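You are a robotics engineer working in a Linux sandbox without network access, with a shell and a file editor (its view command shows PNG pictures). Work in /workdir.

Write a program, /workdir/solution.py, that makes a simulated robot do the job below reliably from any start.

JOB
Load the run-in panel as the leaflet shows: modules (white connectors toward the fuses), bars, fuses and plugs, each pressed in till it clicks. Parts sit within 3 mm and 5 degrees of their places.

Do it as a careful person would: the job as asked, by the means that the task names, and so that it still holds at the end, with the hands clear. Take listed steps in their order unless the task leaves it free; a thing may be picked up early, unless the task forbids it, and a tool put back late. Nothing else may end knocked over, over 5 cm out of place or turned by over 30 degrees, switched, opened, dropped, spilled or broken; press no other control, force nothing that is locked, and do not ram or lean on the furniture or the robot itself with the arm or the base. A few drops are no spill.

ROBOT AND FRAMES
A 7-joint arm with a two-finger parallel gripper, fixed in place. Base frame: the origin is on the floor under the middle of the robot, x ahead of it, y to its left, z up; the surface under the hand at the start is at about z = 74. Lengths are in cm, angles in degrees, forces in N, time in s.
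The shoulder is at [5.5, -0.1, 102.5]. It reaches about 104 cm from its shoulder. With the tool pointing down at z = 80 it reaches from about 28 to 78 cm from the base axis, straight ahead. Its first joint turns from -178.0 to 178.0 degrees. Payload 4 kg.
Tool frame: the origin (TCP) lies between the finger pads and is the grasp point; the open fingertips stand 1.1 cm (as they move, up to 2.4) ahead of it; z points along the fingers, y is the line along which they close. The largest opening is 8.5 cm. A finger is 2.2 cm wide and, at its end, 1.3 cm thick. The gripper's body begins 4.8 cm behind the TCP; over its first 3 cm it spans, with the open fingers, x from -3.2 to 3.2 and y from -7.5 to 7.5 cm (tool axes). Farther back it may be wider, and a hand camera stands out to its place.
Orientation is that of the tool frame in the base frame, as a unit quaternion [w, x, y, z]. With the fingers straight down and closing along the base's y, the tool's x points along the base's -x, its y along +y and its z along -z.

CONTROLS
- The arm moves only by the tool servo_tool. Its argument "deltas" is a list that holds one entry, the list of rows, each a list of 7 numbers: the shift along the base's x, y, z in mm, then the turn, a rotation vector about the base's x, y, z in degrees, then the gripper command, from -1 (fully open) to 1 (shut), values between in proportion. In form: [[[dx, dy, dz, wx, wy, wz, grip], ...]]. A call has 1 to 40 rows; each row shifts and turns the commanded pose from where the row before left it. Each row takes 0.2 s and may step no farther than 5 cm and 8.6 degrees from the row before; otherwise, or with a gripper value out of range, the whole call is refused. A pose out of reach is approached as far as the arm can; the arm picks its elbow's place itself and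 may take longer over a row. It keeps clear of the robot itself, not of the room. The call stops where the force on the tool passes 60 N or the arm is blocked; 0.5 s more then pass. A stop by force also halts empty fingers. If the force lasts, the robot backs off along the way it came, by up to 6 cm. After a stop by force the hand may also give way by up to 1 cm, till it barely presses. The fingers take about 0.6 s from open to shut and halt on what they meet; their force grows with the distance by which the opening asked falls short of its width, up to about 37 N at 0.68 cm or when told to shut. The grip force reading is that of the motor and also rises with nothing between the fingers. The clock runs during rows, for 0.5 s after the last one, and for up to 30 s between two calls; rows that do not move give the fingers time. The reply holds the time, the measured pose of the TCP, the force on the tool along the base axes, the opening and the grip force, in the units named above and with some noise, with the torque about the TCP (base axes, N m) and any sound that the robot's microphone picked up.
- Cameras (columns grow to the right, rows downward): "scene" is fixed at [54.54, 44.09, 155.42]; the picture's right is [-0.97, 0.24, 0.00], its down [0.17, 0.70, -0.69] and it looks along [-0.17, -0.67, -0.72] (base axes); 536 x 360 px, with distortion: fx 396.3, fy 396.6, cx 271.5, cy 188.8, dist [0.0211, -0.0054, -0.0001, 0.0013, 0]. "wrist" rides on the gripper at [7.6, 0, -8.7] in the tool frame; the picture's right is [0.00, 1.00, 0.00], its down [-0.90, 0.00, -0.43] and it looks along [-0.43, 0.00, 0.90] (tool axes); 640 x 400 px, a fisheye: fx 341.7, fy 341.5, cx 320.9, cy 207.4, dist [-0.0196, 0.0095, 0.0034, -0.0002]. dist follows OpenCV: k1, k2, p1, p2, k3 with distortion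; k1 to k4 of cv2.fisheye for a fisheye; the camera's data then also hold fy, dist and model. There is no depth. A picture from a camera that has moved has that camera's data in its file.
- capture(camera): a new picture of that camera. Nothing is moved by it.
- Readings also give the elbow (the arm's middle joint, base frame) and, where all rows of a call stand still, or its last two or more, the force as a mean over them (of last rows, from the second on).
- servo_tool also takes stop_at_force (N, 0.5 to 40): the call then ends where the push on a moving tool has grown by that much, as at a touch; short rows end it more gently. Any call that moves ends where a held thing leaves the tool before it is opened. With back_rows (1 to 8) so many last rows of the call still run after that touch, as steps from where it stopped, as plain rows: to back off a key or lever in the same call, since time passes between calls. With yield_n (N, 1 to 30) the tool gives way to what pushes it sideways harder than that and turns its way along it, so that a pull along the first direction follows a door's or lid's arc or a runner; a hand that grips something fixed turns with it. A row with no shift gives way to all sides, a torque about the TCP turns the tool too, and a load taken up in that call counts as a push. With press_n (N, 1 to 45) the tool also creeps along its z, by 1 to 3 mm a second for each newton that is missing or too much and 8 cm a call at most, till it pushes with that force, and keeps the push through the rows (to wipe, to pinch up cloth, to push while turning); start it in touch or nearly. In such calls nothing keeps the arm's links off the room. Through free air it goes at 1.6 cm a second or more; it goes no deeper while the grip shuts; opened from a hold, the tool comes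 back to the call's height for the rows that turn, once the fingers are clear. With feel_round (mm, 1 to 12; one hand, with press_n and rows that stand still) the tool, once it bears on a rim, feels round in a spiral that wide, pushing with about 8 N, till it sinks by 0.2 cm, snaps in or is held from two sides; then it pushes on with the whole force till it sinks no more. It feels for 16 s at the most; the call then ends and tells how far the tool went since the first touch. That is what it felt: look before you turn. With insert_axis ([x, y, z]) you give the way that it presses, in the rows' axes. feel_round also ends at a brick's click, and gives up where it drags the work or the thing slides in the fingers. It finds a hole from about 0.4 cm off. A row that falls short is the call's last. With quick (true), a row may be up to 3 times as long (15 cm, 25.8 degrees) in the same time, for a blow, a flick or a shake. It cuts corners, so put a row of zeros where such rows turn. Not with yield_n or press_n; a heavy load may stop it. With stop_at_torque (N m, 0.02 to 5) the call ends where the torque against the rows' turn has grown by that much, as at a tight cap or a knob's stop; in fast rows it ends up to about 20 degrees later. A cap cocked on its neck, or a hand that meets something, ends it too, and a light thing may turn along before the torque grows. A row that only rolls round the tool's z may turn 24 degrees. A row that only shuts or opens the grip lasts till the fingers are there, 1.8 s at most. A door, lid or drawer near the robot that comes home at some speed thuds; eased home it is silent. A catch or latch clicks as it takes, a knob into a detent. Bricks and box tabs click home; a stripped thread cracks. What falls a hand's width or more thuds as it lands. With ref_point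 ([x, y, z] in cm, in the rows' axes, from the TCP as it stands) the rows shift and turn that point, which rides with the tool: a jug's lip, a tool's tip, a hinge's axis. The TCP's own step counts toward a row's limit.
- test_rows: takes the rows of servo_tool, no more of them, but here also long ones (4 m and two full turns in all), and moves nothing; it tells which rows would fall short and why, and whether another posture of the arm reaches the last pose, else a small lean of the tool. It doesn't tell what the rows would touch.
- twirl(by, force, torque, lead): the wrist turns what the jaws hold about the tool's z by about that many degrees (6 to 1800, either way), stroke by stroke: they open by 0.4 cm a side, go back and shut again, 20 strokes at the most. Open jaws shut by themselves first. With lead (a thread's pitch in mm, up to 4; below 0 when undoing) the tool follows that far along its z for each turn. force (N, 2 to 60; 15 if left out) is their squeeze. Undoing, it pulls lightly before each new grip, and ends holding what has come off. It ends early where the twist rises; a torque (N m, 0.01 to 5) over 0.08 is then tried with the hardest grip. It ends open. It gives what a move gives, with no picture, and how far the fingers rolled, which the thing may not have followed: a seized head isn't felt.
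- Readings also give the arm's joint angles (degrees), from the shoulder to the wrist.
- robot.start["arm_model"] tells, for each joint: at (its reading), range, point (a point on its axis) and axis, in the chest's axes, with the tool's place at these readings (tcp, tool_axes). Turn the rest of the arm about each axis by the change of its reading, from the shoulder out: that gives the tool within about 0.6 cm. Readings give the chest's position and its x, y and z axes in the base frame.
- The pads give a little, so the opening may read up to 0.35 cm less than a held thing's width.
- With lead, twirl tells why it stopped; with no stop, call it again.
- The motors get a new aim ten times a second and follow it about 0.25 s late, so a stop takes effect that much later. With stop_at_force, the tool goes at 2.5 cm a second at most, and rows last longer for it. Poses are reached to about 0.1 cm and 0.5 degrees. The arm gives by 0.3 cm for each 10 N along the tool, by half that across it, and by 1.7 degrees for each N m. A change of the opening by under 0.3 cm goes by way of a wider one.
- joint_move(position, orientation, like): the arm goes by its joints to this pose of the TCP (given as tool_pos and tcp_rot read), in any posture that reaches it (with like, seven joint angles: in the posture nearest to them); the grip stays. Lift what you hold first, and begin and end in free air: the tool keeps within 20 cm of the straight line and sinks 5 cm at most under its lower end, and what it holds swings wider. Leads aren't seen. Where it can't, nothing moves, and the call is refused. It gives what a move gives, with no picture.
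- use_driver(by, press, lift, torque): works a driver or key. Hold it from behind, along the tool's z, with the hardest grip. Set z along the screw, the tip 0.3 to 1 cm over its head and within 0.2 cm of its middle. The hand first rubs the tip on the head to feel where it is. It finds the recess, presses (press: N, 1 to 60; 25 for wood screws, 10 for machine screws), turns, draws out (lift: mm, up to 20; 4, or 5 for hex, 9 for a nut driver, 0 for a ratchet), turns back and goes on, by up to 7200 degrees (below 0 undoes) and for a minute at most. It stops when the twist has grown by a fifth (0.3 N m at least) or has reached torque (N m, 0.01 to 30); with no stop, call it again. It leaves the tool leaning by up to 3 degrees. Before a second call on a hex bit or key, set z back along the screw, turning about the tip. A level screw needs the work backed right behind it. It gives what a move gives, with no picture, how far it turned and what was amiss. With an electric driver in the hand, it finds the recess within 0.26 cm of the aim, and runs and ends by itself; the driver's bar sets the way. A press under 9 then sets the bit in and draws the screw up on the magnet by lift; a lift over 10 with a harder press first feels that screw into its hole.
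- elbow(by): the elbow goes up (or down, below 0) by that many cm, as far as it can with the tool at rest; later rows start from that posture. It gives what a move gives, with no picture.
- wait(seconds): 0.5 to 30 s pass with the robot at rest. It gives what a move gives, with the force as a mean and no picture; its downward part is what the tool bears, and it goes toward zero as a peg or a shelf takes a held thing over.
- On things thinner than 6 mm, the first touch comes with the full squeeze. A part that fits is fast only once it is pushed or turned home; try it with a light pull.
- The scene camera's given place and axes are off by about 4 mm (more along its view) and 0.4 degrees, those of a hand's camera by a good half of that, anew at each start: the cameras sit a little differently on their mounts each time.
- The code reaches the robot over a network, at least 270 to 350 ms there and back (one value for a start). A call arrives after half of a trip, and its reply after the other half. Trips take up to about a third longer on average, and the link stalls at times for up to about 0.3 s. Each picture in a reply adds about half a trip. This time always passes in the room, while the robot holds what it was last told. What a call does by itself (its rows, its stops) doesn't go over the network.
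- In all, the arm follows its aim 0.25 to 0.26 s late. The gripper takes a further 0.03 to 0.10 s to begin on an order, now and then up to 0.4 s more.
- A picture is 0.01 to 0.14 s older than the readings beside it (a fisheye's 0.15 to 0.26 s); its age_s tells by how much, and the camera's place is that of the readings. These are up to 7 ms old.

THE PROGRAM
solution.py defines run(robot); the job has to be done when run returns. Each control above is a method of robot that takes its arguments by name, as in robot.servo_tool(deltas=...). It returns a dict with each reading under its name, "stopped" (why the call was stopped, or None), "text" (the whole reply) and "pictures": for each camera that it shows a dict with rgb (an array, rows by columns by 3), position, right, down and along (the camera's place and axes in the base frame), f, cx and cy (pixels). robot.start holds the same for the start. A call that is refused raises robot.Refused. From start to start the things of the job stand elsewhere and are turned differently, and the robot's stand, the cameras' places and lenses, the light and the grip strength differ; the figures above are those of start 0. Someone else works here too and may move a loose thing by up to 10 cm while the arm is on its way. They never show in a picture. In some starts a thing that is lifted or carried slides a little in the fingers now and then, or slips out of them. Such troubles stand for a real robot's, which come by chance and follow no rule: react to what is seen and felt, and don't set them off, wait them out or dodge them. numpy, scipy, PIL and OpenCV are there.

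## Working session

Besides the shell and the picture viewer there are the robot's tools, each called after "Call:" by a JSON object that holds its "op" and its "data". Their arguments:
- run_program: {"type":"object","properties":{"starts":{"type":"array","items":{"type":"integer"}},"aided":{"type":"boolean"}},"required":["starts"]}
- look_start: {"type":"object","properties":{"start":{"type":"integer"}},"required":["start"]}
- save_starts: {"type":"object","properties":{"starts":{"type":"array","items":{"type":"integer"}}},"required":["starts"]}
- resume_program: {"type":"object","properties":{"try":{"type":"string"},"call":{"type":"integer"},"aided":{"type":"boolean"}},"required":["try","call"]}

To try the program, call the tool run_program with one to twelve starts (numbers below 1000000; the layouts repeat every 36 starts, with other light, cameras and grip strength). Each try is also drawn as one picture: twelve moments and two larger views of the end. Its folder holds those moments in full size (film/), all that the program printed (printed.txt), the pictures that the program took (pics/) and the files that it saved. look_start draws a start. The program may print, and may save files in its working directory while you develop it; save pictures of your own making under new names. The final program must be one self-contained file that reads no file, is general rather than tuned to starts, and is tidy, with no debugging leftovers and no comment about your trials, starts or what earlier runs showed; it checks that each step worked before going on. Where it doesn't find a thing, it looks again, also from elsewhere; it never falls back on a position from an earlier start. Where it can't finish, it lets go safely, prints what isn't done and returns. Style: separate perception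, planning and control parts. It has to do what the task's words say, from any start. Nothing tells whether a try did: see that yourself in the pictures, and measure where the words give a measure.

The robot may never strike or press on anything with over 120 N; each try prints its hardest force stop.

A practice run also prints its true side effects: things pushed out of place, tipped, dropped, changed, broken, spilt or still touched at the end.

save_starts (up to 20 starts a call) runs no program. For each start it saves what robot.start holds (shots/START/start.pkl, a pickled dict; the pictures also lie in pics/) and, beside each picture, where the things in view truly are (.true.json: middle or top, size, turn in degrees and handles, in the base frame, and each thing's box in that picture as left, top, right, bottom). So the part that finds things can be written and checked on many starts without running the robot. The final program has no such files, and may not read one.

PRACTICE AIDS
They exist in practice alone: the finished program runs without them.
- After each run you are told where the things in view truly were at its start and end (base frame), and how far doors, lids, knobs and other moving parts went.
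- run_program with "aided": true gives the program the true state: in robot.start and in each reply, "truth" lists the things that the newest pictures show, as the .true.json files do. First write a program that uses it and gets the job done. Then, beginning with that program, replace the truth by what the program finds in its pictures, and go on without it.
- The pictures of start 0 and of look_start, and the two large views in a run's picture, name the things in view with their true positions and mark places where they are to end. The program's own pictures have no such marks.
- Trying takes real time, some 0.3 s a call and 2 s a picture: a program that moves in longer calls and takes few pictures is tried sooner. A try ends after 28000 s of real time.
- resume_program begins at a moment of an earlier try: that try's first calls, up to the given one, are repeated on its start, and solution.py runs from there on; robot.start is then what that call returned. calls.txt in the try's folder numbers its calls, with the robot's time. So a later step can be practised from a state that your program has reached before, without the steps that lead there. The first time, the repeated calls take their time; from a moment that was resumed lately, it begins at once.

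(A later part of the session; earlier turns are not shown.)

View /workdir/v/a.png

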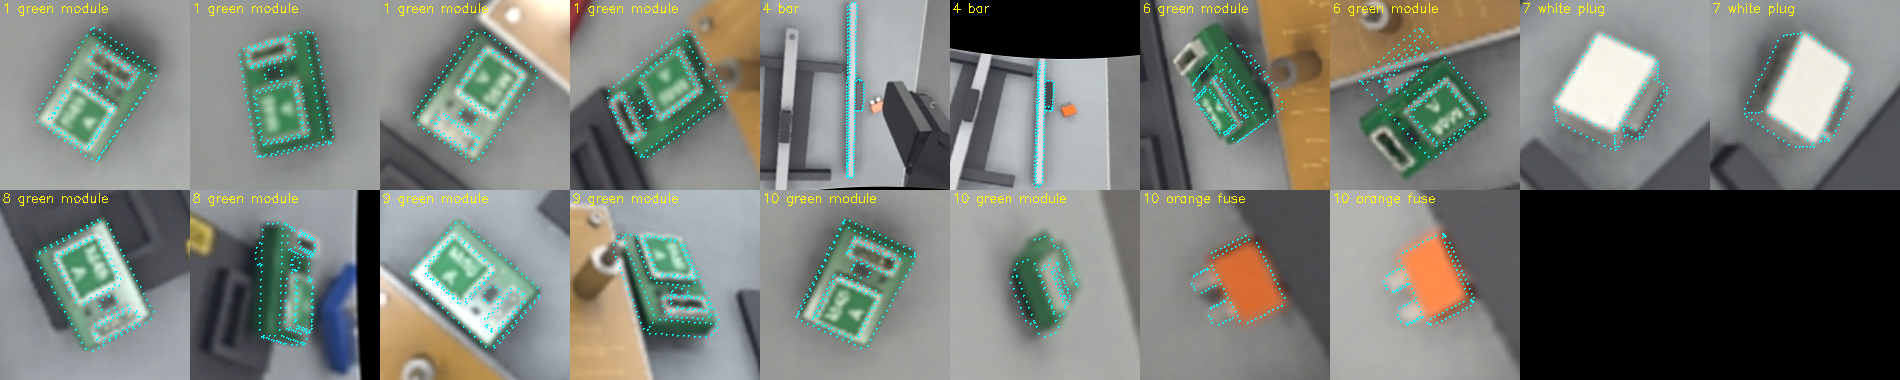

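```bash
cd /workdir && ls -la . src dev runs && wc -l src/* && cat build.sh
```

```text
.:
total 152
drwxr-xr-x 11 agent agent  4096 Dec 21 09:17 .
drwxr-xr-x 22 root  root   4096 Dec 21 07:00 ..
drwx------  3 agent agent  4096 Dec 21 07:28 .config
-rw-r--r--  1 agent agent    38 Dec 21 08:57 .gitignore
-rwxr-xr-x  1 agent agent   214 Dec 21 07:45 build.sh
drwxr-xr-x  3 agent agent  4096 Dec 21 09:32 dev
drwxr-xr-x  2 agent agent  4096 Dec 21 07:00 pics
drwxr-xr-x 37 agent agent  4096 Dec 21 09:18 runs
drwxr-xr-x 38 agent agent  4096 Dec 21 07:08 shots
drwxr-xr-x  3 agent agent  4096 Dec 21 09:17 snap
-rw-r--r--  1 agent agent 93149 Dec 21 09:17 solution.py
drwxr-xr-x  2 agent agent  4096 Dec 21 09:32 src
drwxr-xr-x  3 agent agent  4096 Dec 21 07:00 start0
drwxr-xr-x  2 agent agent  4096 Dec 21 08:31 v

dev:
total 284
drwxr-xr-x  3 agent agent  4096 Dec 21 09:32 .
drwxr-xr-x 11 agent agent  4096 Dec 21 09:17 ..
drwxr-xr-x  2 agent agent  4096 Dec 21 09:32 __pycache__
-rw-r--r--  1 agent agent 26050 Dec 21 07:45 coarse.pkl
-rw-r--r--  1 agent agent  2139 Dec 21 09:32 ds.py
-rw-r--r--  1 agent agent  1319 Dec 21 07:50 dv.py
-rw-r--r--  1 agent agent   506 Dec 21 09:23 evs.py
-rw-r--r--  1 agent agent  3534 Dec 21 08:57 hooks.py
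-rw-r--r--  1 agent agent  5858 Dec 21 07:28 lib.py
-rw-r--r--  1 agent agent   828 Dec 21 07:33 m_cal.py
-rw-r--r--  1 agent agent  3116 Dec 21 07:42 m_more.py
-rw-r--r--  1 agent agent  1709 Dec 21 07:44 m_more2.py
-rw-r--r--  1 agent agent  1727 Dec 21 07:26 m_panel.py
-rw-r--r--  1 agent agent  1970 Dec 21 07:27 m_parts.py
-rw-r--r--  1 agent agent  4798 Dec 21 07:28 metro.py
-rw-r--r--  1 agent agent   678 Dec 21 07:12 mont.py
-rw-r--r--  1 agent agent  1282 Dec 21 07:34 panel.pkl
-rw-r--r--  1 agent agent  1274 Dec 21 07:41 panel2.pkl
-rw-r--r--  1 agent agent  1857 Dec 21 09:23 rec.py
-rw-r--r--  1 agent agent   908 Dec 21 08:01 replay.py
-rw-r--r--  1 agent agent 94264 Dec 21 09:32 sol.py
-rw-r--r--  1 agent agent  1008 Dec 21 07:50 t1.py
-rw-r--r--  1 agent agent   735 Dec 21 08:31 t10.py
-rw-r--r--  1 agent agent  1315 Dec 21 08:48 t11.py
-rw-r--r--  1 agent agent  1618 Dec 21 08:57 t12.py
-rw-r--r--  1 agent agent   936 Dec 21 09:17 t13.py
-rw-r--r--  1 agent agent   689 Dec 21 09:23 t14.py
-rw-r--r--  1 agent agent   887 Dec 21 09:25 t15.py
-rw-r--r--  1 agent agent   405 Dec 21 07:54 t2.py
-rw-r--r--  1 agent agent   643 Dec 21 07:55 t3.py
-rw-r--r--  1 agent agent   611 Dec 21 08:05 t4.py
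-rw-r--r--  1 agent agent   720 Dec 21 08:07 t5.py
-rw-r--r--  1 agent agent   848 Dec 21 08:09 t6.py
-rw-r--r--  1 agent agent  1366 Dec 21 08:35 t7.py
-rw-r--r--  1 agent agent   184 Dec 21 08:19 t8.py
-rw-r--r--  1 agent agent   359 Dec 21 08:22 t9.py
-rw-r--r--  1 agent agent  1825 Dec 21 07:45 t_find.py
-rw-r--r--  1 agent agent   656 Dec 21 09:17 x_jm.py
-rw-r--r--  1 agent agent   346 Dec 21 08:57 x_log.py
-rw-r--r--  1 agent agent   532 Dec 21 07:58 x_survey.py

runs:
total 148
drwxr-xr-x 37 agent agent 4096 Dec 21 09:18 .
drwxr-xr-x 11 agent agent 4096 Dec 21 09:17 ..
drwxr-xr-x  4 agent agent 4096 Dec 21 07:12 003_start0
drwxr-xr-x  4 agent agent 4096 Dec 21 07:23 004_start0
drwxr-xr-x  4 agent agent 4096 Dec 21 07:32 005_start0
drwxr-xr-x  4 agent agent 4096 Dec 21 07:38 006_start0
drwxr-xr-x  4 agent agent 4096 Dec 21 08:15 007_start0
drwxr-xr-x  4 agent agent 4096 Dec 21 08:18 007_start1
drwxr-xr-x  4 agent agent 4096 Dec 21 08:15 007_start3
drwxr-xr-x  4 agent agent 4096 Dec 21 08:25 008_start10
drwxr-xr-x  4 agent agent 4096 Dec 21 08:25 008_start11
drwxr-xr-x  4 agent agent 4096 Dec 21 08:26 008_start12
drwxr-xr-x  4 agent agent 4096 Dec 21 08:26 008_start13
drwxr-xr-x  4 agent agent 4096 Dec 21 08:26 008_start14
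drwxr-xr-x  4 agent agent 4096 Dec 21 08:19 008_start2
drwxr-xr-x  4 agent agent 4096 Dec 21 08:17 008_start4
drwxr-xr-x  4 agent agent 4096 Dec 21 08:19 008_start5
drwxr-xr-x  4 agent agent 4096 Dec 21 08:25 008_start6
drwxr-xr-x  4 agent agent 4096 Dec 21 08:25 008_start7
drwxr-xr-x  4 agent agent 4096 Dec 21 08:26 008_start8
drwxr-xr-x  4 agent agent 4096 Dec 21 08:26 008_start9
drwxr-xr-x  4 agent agent 4096 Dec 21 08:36 009_start15
drwxr-xr-x  4 agent agent 4096 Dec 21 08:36 009_start16
drwxr-xr-x  4 agent agent 4096 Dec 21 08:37 009_start17
drwxr-xr-x  4 agent agent 4096 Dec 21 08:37 009_start18
drwxr-xr-x  4 agent agent 4096 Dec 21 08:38 009_start19
drwxr-xr-x  4 agent agent 4096 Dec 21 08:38 009_start20
drwxr-xr-x  4 agent agent 4096 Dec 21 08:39 009_start21
drwxr-xr-x  4 agent agent 4096 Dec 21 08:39 009_start22
drwxr-xr-x  4 agent agent 4096 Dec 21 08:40 009_start23
drwxr-xr-x  4 agent agent 4096 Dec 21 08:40 009_start24
drwxr-xr-x  4 agent agent 4096 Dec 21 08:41 009_start25
drwxr-xr-x  4 agent agent 4096 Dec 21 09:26 010_start0
drwxr-xr-x  4 agent agent 4096 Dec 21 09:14 010_start10
drwxr-xr-x  4 agent agent 4096 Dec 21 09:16 010_start12
drwxr-xr-x  4 agent agent 4096 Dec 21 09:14 010_start3
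drwxr-xr-x  3 agent agent 4096 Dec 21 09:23 011_start0

src:
total 120
drwxr-xr-x  2 agent agent  4096 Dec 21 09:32 .
drwxr-xr-x 11 agent agent  4096 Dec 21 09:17 ..
-rw-r--r--  1 agent agent  3064 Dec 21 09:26 10_geometry.py
-rw-r--r--  1 agent agent 11299 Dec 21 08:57 20_models.py
-rw-r--r--  1 agent agent  8869 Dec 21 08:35 30_view.py
-rw-r--r--  1 agent agent  7165 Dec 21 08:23 40_fit.py
-rw-r--r--  1 agent agent  6938 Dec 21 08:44 50_fixtures.py
-rw-r--r--  1 agent agent  9434 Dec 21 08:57 60_parts.py
-rw-r--r--  1 agent agent  5028 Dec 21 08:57 65_world.py
-rw-r--r--  1 agent agent 11363 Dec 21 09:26 70_reach.py
-rw-r--r--  1 agent agent 11375 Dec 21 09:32 75_grasps.py
-rw-r--r--  1 agent agent  4016 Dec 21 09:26 80_arm.py
-rw-r--r--  1 agent agent  4145 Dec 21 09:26 85_scout.py
-rw-r--r--  1 agent agent 11568 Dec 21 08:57 90_job.py
  102 src/10_geometry.py
  223 src/20_models.py
  184 src/30_view.py
  130 src/40_fit.py
  137 src/50_fixtures.py
  179 src/60_parts.py
   92 src/65_world.py
  200 src/70_reach.py
  201 src/75_grasps.py
   87 src/80_arm.py
   88 src/85_scout.py
  261 src/90_job.py
 1884 total
#!/bin/bash
cd /workdir; cat src/[0-9]*.py > dev/sol.py; python3 -m py_compile dev/sol.py || exit 1
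if [ "$1" = final ]; then cp dev/sol.py solution.py; elif [ -n "$1" ]; then cat dev/sol.py "$1" > solution.py; fi
```

```bash
cd /workdir && cat src/10_geometry* src/20_models*
```

```text
"""Loads the run-in panel: modules, hold-down bars, fuses and plugs.

The file has five parts: geometry, models of the things, perception, planning
and control.  Lengths are in cm, angles in degrees, forces in N.  A pose is a
4 x 4 matrix that takes a thing's own frame to the base frame.
"""
import itertools
import re
from dataclasses import dataclass
from typing import NamedTuple

import cv2
import numpy as np
from scipy.optimize import linear_sum_assignment
from scipy.spatial import cKDTree
from scipy.spatial.transform import Rotation

# =============================================================================
# Geometry
# =============================================================================

X, Y, Z = np.eye(3)


def turn(rotvec):
    """The rotation matrix (or matrices) of a rotation vector in degrees."""
    return Rotation.from_rotvec(rotvec, degrees=True).as_matrix()


def rotvec_of(rotation):
    return Rotation.from_matrix(rotation).as_rotvec(degrees=True)


def pose_of(rotation=None, position=(0, 0, 0)):
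    rotation = np.eye(3) if rotation is None else rotation
    position = np.asarray(position, float)
    pose = np.zeros(np.broadcast_shapes(rotation.shape[:-2], position.shape[:-1]) + (4, 4))
    pose[..., :3, :3], pose[..., :3, 3], pose[..., 3, 3] = rotation, position, 1
    return pose


def inverse(pose):
    back = np.swapaxes(pose[..., :3, :3], -1, -2)
    return pose_of(back, -(back @ pose[..., :3, 3:])[..., 0])


def carry(pose, points):
    """Points given in a thing's frame, as the pose (or each of many) places them."""
    points = np.asarray(points, float)
    if pose.ndim == 2:
        return points @ pose[:3, :3].T + pose[:3, 3]
    if points.ndim == 1:
        return pose[..., :3, :3] @ points + pose[..., :3, 3]
    return np.swapaxes((pose[:, :3].reshape(-1, 4) @ np.c_[points, np.ones(len(points))].T).reshape(len(pose), 3, -1), 1, 2)


def shifted(pose, shift):
    moved = np.array(pose)
    moved[..., :3, 3] += shift
    return moved


def gap_between(a, b):
    """Distance and angle from one pose to another."""
    return length(a[:3, 3] - b[:3, 3]), length(rotvec_of(a[:3, :3] @ b[:3, :3].T))


def heading(vector):
    return np.degrees(np.arctan2(vector[1], vector[0]))


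def angle_between(a, b):
    return np.degrees(np.arccos(np.clip(dot(unit(a), unit(b)), -1, 1)))


def dot(a, b):
    return np.einsum("...i,...i->...", a, b)


def length(vectors):
    return np.sqrt(dot(vectors, vectors))


def unit(vectors):
    return vectors / (length(vectors)[..., None] + 1e-12)


def upended(up):
    """The least turn that brings the direction `up` to the vertical."""
    axis = np.cross(up, Z) if np.abs(up[:2]).max() > 1e-6 else X
    return turn(unit(axis) * angle_between(up, Z))


def spread(low, high, step):
    """Evenly spaced values from low to high, both included, at most step apart."""
    return np.linspace(low, high, int(np.ceil((high - low) / step - 1e-6)) + 1)


def lattice(*axes):
    return np.stack(np.meshgrid(*axes, indexing="ij"), -1).reshape(-1, len(axes))


# =============================================================================
# Models of the things, as painted boxes
# =============================================================================

class Shape:
    """A rigid thing made of boxes (paint, x0, x1, y0, y1, z0, z1) in its own frame.

    Its edges are sampled every `step` cm for fitting to pictures.  `solids` are
    further boxes that take up room but make no edge worth looking for.
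    """

    def __init__(self, boxes, step, solids=()):
        self.paints = [box[0] for box in boxes]
        self.boxes = self._corners([box[1:] for box in boxes])
        self.solids = self._corners([box[1:] for box in boxes] + list(solids))
        self.low, self.high = self.solids[:, 0].min(0), self.solids[:, 1].max(0)
        self.centre = (self.low + self.high) / 2
        self.radius = np.linalg.norm(self.high - self.low) / 2
        self.outline = np.unique(np.vstack([lattice(*(spread(*span, 2.0) for span in box.T)) for box in self.solids
                                            if np.ptp(box, axis=0).min() > 0.09]), axis=0)
        self.edge_points, self.edge_tangents = self._sample_edges(step)
        self.surfaces = {}

    @staticmethod
    def _corners(spans):
        return np.array(spans, float).reshape(-1, 3, 2).transpose(0, 2, 1)

    def _sample_edges(self, step):
        points, tangents = [], []
        for box, axis in itertools.product(self.boxes, range(3)):
            low, high = box[:, axis]
            if high - low < 0.3:
                continue
            count = max(1, round((high - low) / step))
            axes = list(box.T)
            axes[axis] = low + 0.08 + (high - low - 0.16) * (np.arange(count) + 0.5) / count
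            points.append(lattice(*axes))
            tangents.append(np.tile(np.eye(3)[axis], (4 * count, 1)))
        return np.vstack(points), np.vstack(tangents)

    def surface(self, step):
        """Points on the faces of all its boxes."""
        if step not in self.surfaces:
            faces = [lattice(*(span if other == axis else spread(*span, step) for other, span in enumerate(box.T)))
                     for box in self.solids for axis in range(3)]
            self.surfaces[step] = np.vstack(faces).astype(np.float32)
        return self.surfaces[step]

    def patches(self, step):
        """Its outer faces cut into small patches: their middles, their normals times their areas, their paints."""
        middles, normals, paints = [], [], []
        for (box, paint), axis, side in itertools.product(zip(self.boxes, self.paints), range(3), range(2)):
            size = box[1] - box[0]
            counts = np.where(np.arange(3) == axis, 1, np.ceil(size / step)).astype(int)
            axes = [low + span * (np.arange(count) + 0.5) / count for low, span, count in zip(box[0], size, counts)]
            axes[axis] = box[side, axis:axis + 1]
            points, normal = lattice(*axes), np.eye(3)[axis] * (2 * side - 1)
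            area = size.prod() / size[axis] / len(points)
            points = points[(self.depth(points + 0.002 * normal) < 0) & (area > 0.004)]
            middles.append(points)
            normals.append(np.tile(normal * area, (len(points), 1)))
            paints += [paint] * len(points)
        return np.vstack(middles), np.vstack(normals), np.array(paints)

    def depth(self, points):
        """How deep points lie inside the thing; below zero outside it."""
        inside = np.minimum(points[..., None, :] - self.solids[:, 0],
                            self.solids[:, 1] - points[..., None, :])
        return inside.min(-1).max(-1)


def block(paint, x, y, half_x, half_y, z0, z1):
    return (paint, x - half_x, x + half_x, y - half_y, y + half_y, z0, z1)


def decal(paint, x, y, half_x, half_y, z):
    return block(paint, x, y, half_x, half_y, z, z + 0.004)


def module_shape(colour):
    """Its +x end carries the white connector, and under that the tongue."""
    return Shape([block(colour, 0, 0, 2.3, 1.6, 0, 0.87),
                  block("pale", -0.8, 0, 1.12, 1.02, 0.87, 1.3),
                  decal(colour, -0.8, 0, 1.02, 0.92, 1.3),
                  block("pale", 1.72, 0, 0.37, 1.0, 0.87, 1.35),
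                  decal("hollow", 1.72, 0, 0.28, 0.91, 1.35),
                  block("hollow", 0.86, 0.14, 0.27, 0.37, 0.87, 0.95),
                  block("dark", 1.2, 0, 0.45, 1.05, -0.48, 0)], 0.3)


def fuse_shape(colour):
    return Shape([block(colour, 0, 0, 0.25, 0.94, 0, 1.23),
                  block("metal", 0, 0.47, 0.05, 0.23, -0.64, 0),
                  block("metal", 0, -0.47, 0.05, 0.23, -0.64, 0)], 0.14)


def plug_shape(colour):
    return Shape([block(colour, 0, 0, 0.77, 1.57, 0.03, 2.37),
                  block("dark", 0, 0, 0.38, 0.98, -0.6, 0.03)], 0.25)


def bar_shape(_):
    return Shape([block("metal", 0, 0, 11.7, 0.69, 0, 0.8),
                  block("dark", 0, 0, 2.0, 0.59, 0.8, 1.97),
                  decal("hole", 10.8, 0, 0.27, 0.27, 0.8),
                  decal("hole", -10.8, 0, 0.27, 0.27, 0.8)], 0.45)


@dataclass(eq=False)
class Kind:
    """What the parts of one sort have in common."""

    name: str
    shape: callable     # gives the Shape for a colour
    holds: list         # per way to hold it: the axis of the jaws, the box between them, and a penalty
    press: tuple        # the point on top where it is pressed home
    entry: float        # how far above its seat it first meets the panel
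    lying: float        # about how high its colour shows as it lies on the bench
    rests: np.ndarray   # the directions of its frame that can point up as it lies, the usual one first
    stable: int         # how many of these, from the first on, it may be put down in
    symmetric: bool = True

    def twins(self, pose):
        """The poses in which it looks the same."""
        return [pose, pose @ pose_of(turn(Z * 180))][:1 + self.symmetric]


MODULE_BODY = (-2.3, 2.3, -1.6, 1.6, 0, 0.87)
BAR_HANDLE = (-2.0, 2.0, -0.59, 0.59, 0.8, 1.97)
FUSE_BODY = (-0.25, 0.25, -0.94, 0.94, 0, 1.23)
PLUG_BODY = (-0.77, 0.77, -1.57, 1.57, 0.03, 2.37)

MODULE = Kind("module", module_shape, [(1, MODULE_BODY, 0), (0, MODULE_BODY, 0.4)], (1.2, 0, 1.35), 0.5, 1.0,
              unit(np.array([(0.145, 0, 1), Y, -Y, X, -X, -Z])), 5, symmetric=False)
BAR = Kind("bar", bar_shape, [(1, BAR_HANDLE, 0), (0, BAR_HANDLE, 1.0)], (0, 0, 1.97), 1.25, 0.8, np.array([Z, Y]), 2)
FUSE = Kind("fuse", fuse_shape, [(1, FUSE_BODY, 0), (0, FUSE_BODY, 0), (2, FUSE_BODY[:4] + (-0.64, 1.23), 1.0)],
            (0, 0, 1.23), 0.65, 0.45, np.array([X, Y, Z, -Z]), 1)
PLUG = Kind("plug", plug_shape, [(0, PLUG_BODY, 0), (1, PLUG_BODY, 0.2)], (0, 0, 2.37), 0.6, 2.2,
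            np.array([Z, X, Y, -Z]), 2)

# The leaflet's steps, in their order: the kind of part, and its colours.
STEPS = [(MODULE, ["green"] * 3), (MODULE, ["blue"] * 3), (MODULE, ["red"] * 3),
         (BAR, ["metal"] * 3), (FUSE, ["pink", "orange", "purple"]), (PLUG, ["white", "yellow"])]

# The panel's frame lies on the board under the middle module, x toward the fuses.
BOARD_HEIGHT = 1.4
ROWS = (-6.6, 0, 6.6)
POST_X, POST_SHOULDER = 10.8, 2.0
# Per socket: kind, middle, half size and height; then the middle and half size of its label.
SOCKETS = ([(MODULE, (x, y, 2.4, 1.7, 0.55), (x, y - 2.63, 1.39, 0.3))
            for y in ROWS for x in (-6.2, 0, 6.2)]
           + [(FUSE, (14.1, y, 0.6, 1.3, 0.76), (14.1, y - 2.18, 1.0, 0.53)) for y in ROWS]
           + [(PLUG, (18.1, y, 0.9, 1.7, 0.66), (18.1, y - 2.39, 1.42, 0.45)) for y in (-3.6, 3.6)])
PANEL = Shape(
    [block("tan", 3.8, 0, 16.37, 10.37, -0.16, 0), decal("label", 0, 9.6, 5.0, 0.62, 0)]
    + [block("dark", *body[:4], 0, body[4]) for _, body, _ in SOCKETS]
    + [decal("label", *label, 0) for _, _, label in SOCKETS], 1.0,
    solids=[(-13.1, 20.7, -10.9, 10.9, -BOARD_HEIGHT, -0.1), (-15.3, 22.9, -1.2, 1.2, -BOARD_HEIGHT, -1.0),
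            (-14.7, 22.3, -0.5, 0.5, -1.0, -0.6)]
    + [block("", x, y, 0.35, 0.35, 0, 0.25)[1:] for x in (-11.9, 19.5) for y in (-9.7, 9.7)]
    + [block("", x, y, half, half, 0, top)[1:] for x in (-POST_X, POST_X) for y in ROWS
       for half, top in ((0.6, POST_SHOULDER), (0.3, 3.2))])

# The bench: about how high it is, and in the panel's frame its extent and spots to survey it from.
BENCH_HEIGHT = 74.0
BENCH_X, BENCH_Y = (-58.0, 65.0), (-21.5, 48.0)
SURVEY_SPOTS = [(-16, -8), (-40, -6), (-38, 18), (-12, 17), (18, 17), (46, 20), (48, -4), (24, -8)]
OTHER_SPOTS = [(0, -12), (-28, -12), (-50, 4), (-48, 28), (-24, 12), (4, 8), (32, 30), (56, 30), (56, 6), (38, -12)]

# The emptied module carrier, fuse stand and bar rest.
RACKS = [Shape([block("dark", 0, 0, 9.7, 9.1, 0, 0.7)]
               + [block("dark", x, y, 2.4, 1.7, 0.7, 1.25) for x in (-6.4, 0, 6.4) for y in (-6, 0, 6)], 1.0),
         Shape([block("dark", 0, 0, 11, 2.6, 0, 0.58)]
               + [block("dark", x, 0, 0.6, 1.3, 0.58, 1.38) for x in (-9.2, -5.2, -1.2)]
               + [block("dark", x, 0, 0.9, 1.7, 0.58, 1.33) for x in (3.65, 8.85)], 0.8),
         Shape([block("dark", 0, 0, 6.9, 3, 0, 0.4)]
               + [block("dark", x, 0, 0.6, 6.6, 0, 1.2) for x in (-7.5, 7.5)], 0.8)]

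# The leaflet's frame lies at the middle of its lower edge, y up the sheet.
LEAFLET_LEAN = 57.0
LEAFLET = Shape([block("pale", 0, 15, 21, 15, -0.3, 0)], 2.0)

# ---- The hand, in the tool's frame ----

CAMERA_AT = np.array([7.6, 0, -8.7])
FULL_GAP = 8.5
PAD_HALF_WIDTH = 1.1
DOWN = np.diag([-1.0, 1.0, -1.0])


def fingertip(gap):
    """How far the fingertips stand ahead of the TCP; they swing forward as they shut."""
    return np.sqrt(5.7 ** 2 - (gap / 2 - 0.5) ** 2) - 3.2


def finger_outlines(gap):
    """Clouds of points whose outlines cover what the hand's camera sees of the fingers."""
    inner, tip = gap / 2, fingertip(gap)
    pad = np.vstack([lattice((-1.1, 1.1), (inner, inner + 0.75), (tip, tip - 3.8)),
                     lattice((-0.8, 0.8), [inner + 1.3], (tip - 0.7, tip - 3.8))])
    link = lattice((-1.4, 1.4), (inner + 0.5, inner + 2.3), (tip - 3.0, tip - 4.6))
    knuckle = lattice((-2.0, 2.0), (0.5 * inner + 0.5, inner + 3.6), (tip - 4.2, -4.8, -8.0))
    return [cloud * [1, side, 1] for cloud in (pad, link, knuckle) for side in (-1, 1)]


def finger_boxes(gap):
    """Both fingers, as boxes that widen from the pads back to the knuckles."""
    inner, tip = gap / 2, fingertip(gap)
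    boxes = []
    for half_x, y0, y1, z0, z1 in ((PAD_HALF_WIDTH, inner, inner + 1.3, tip - 3.8, tip),
                                   (0.8, inner + 1.0, inner + 1.75, tip - 3.8, tip - 1.5),
                                   (2.0, inner + 0.3, inner + 2.3, -4.8, tip - 3.8),
                                   (1.4, inner + 1.0, inner + 3.4, -4.8, tip - 4.6)):
        boxes += [("dark", -half_x, half_x, y0, y1, z0, z1), ("dark", -half_x, half_x, -y1, -y0, z0, z1)]
    return boxes


PALM_BOXES = [block("dark", 0, 0, 3.2, 3.8, -7.8, -4.8), block("dark", 0, 0, 2.0, 7.5, -10.5, -4.8)]
WRIST_BOXES = [block("dark", 0, 0, 4.3, 4.3, -14, -7.8), block("dark", -5.0, 0, 1.5, 2.0, -14, -8),
               block("dark", 8.0, 0, 2.2, 1.8, -13, -7.8), block("pale", 5.5, 0, 3.0, 4.8, -19, -13.5),
               block("pale", 0, 0, 4.8, 4.8, -25, -14), block("pale", 0, 0, 6.0, 6.0, -36, -25)]
```

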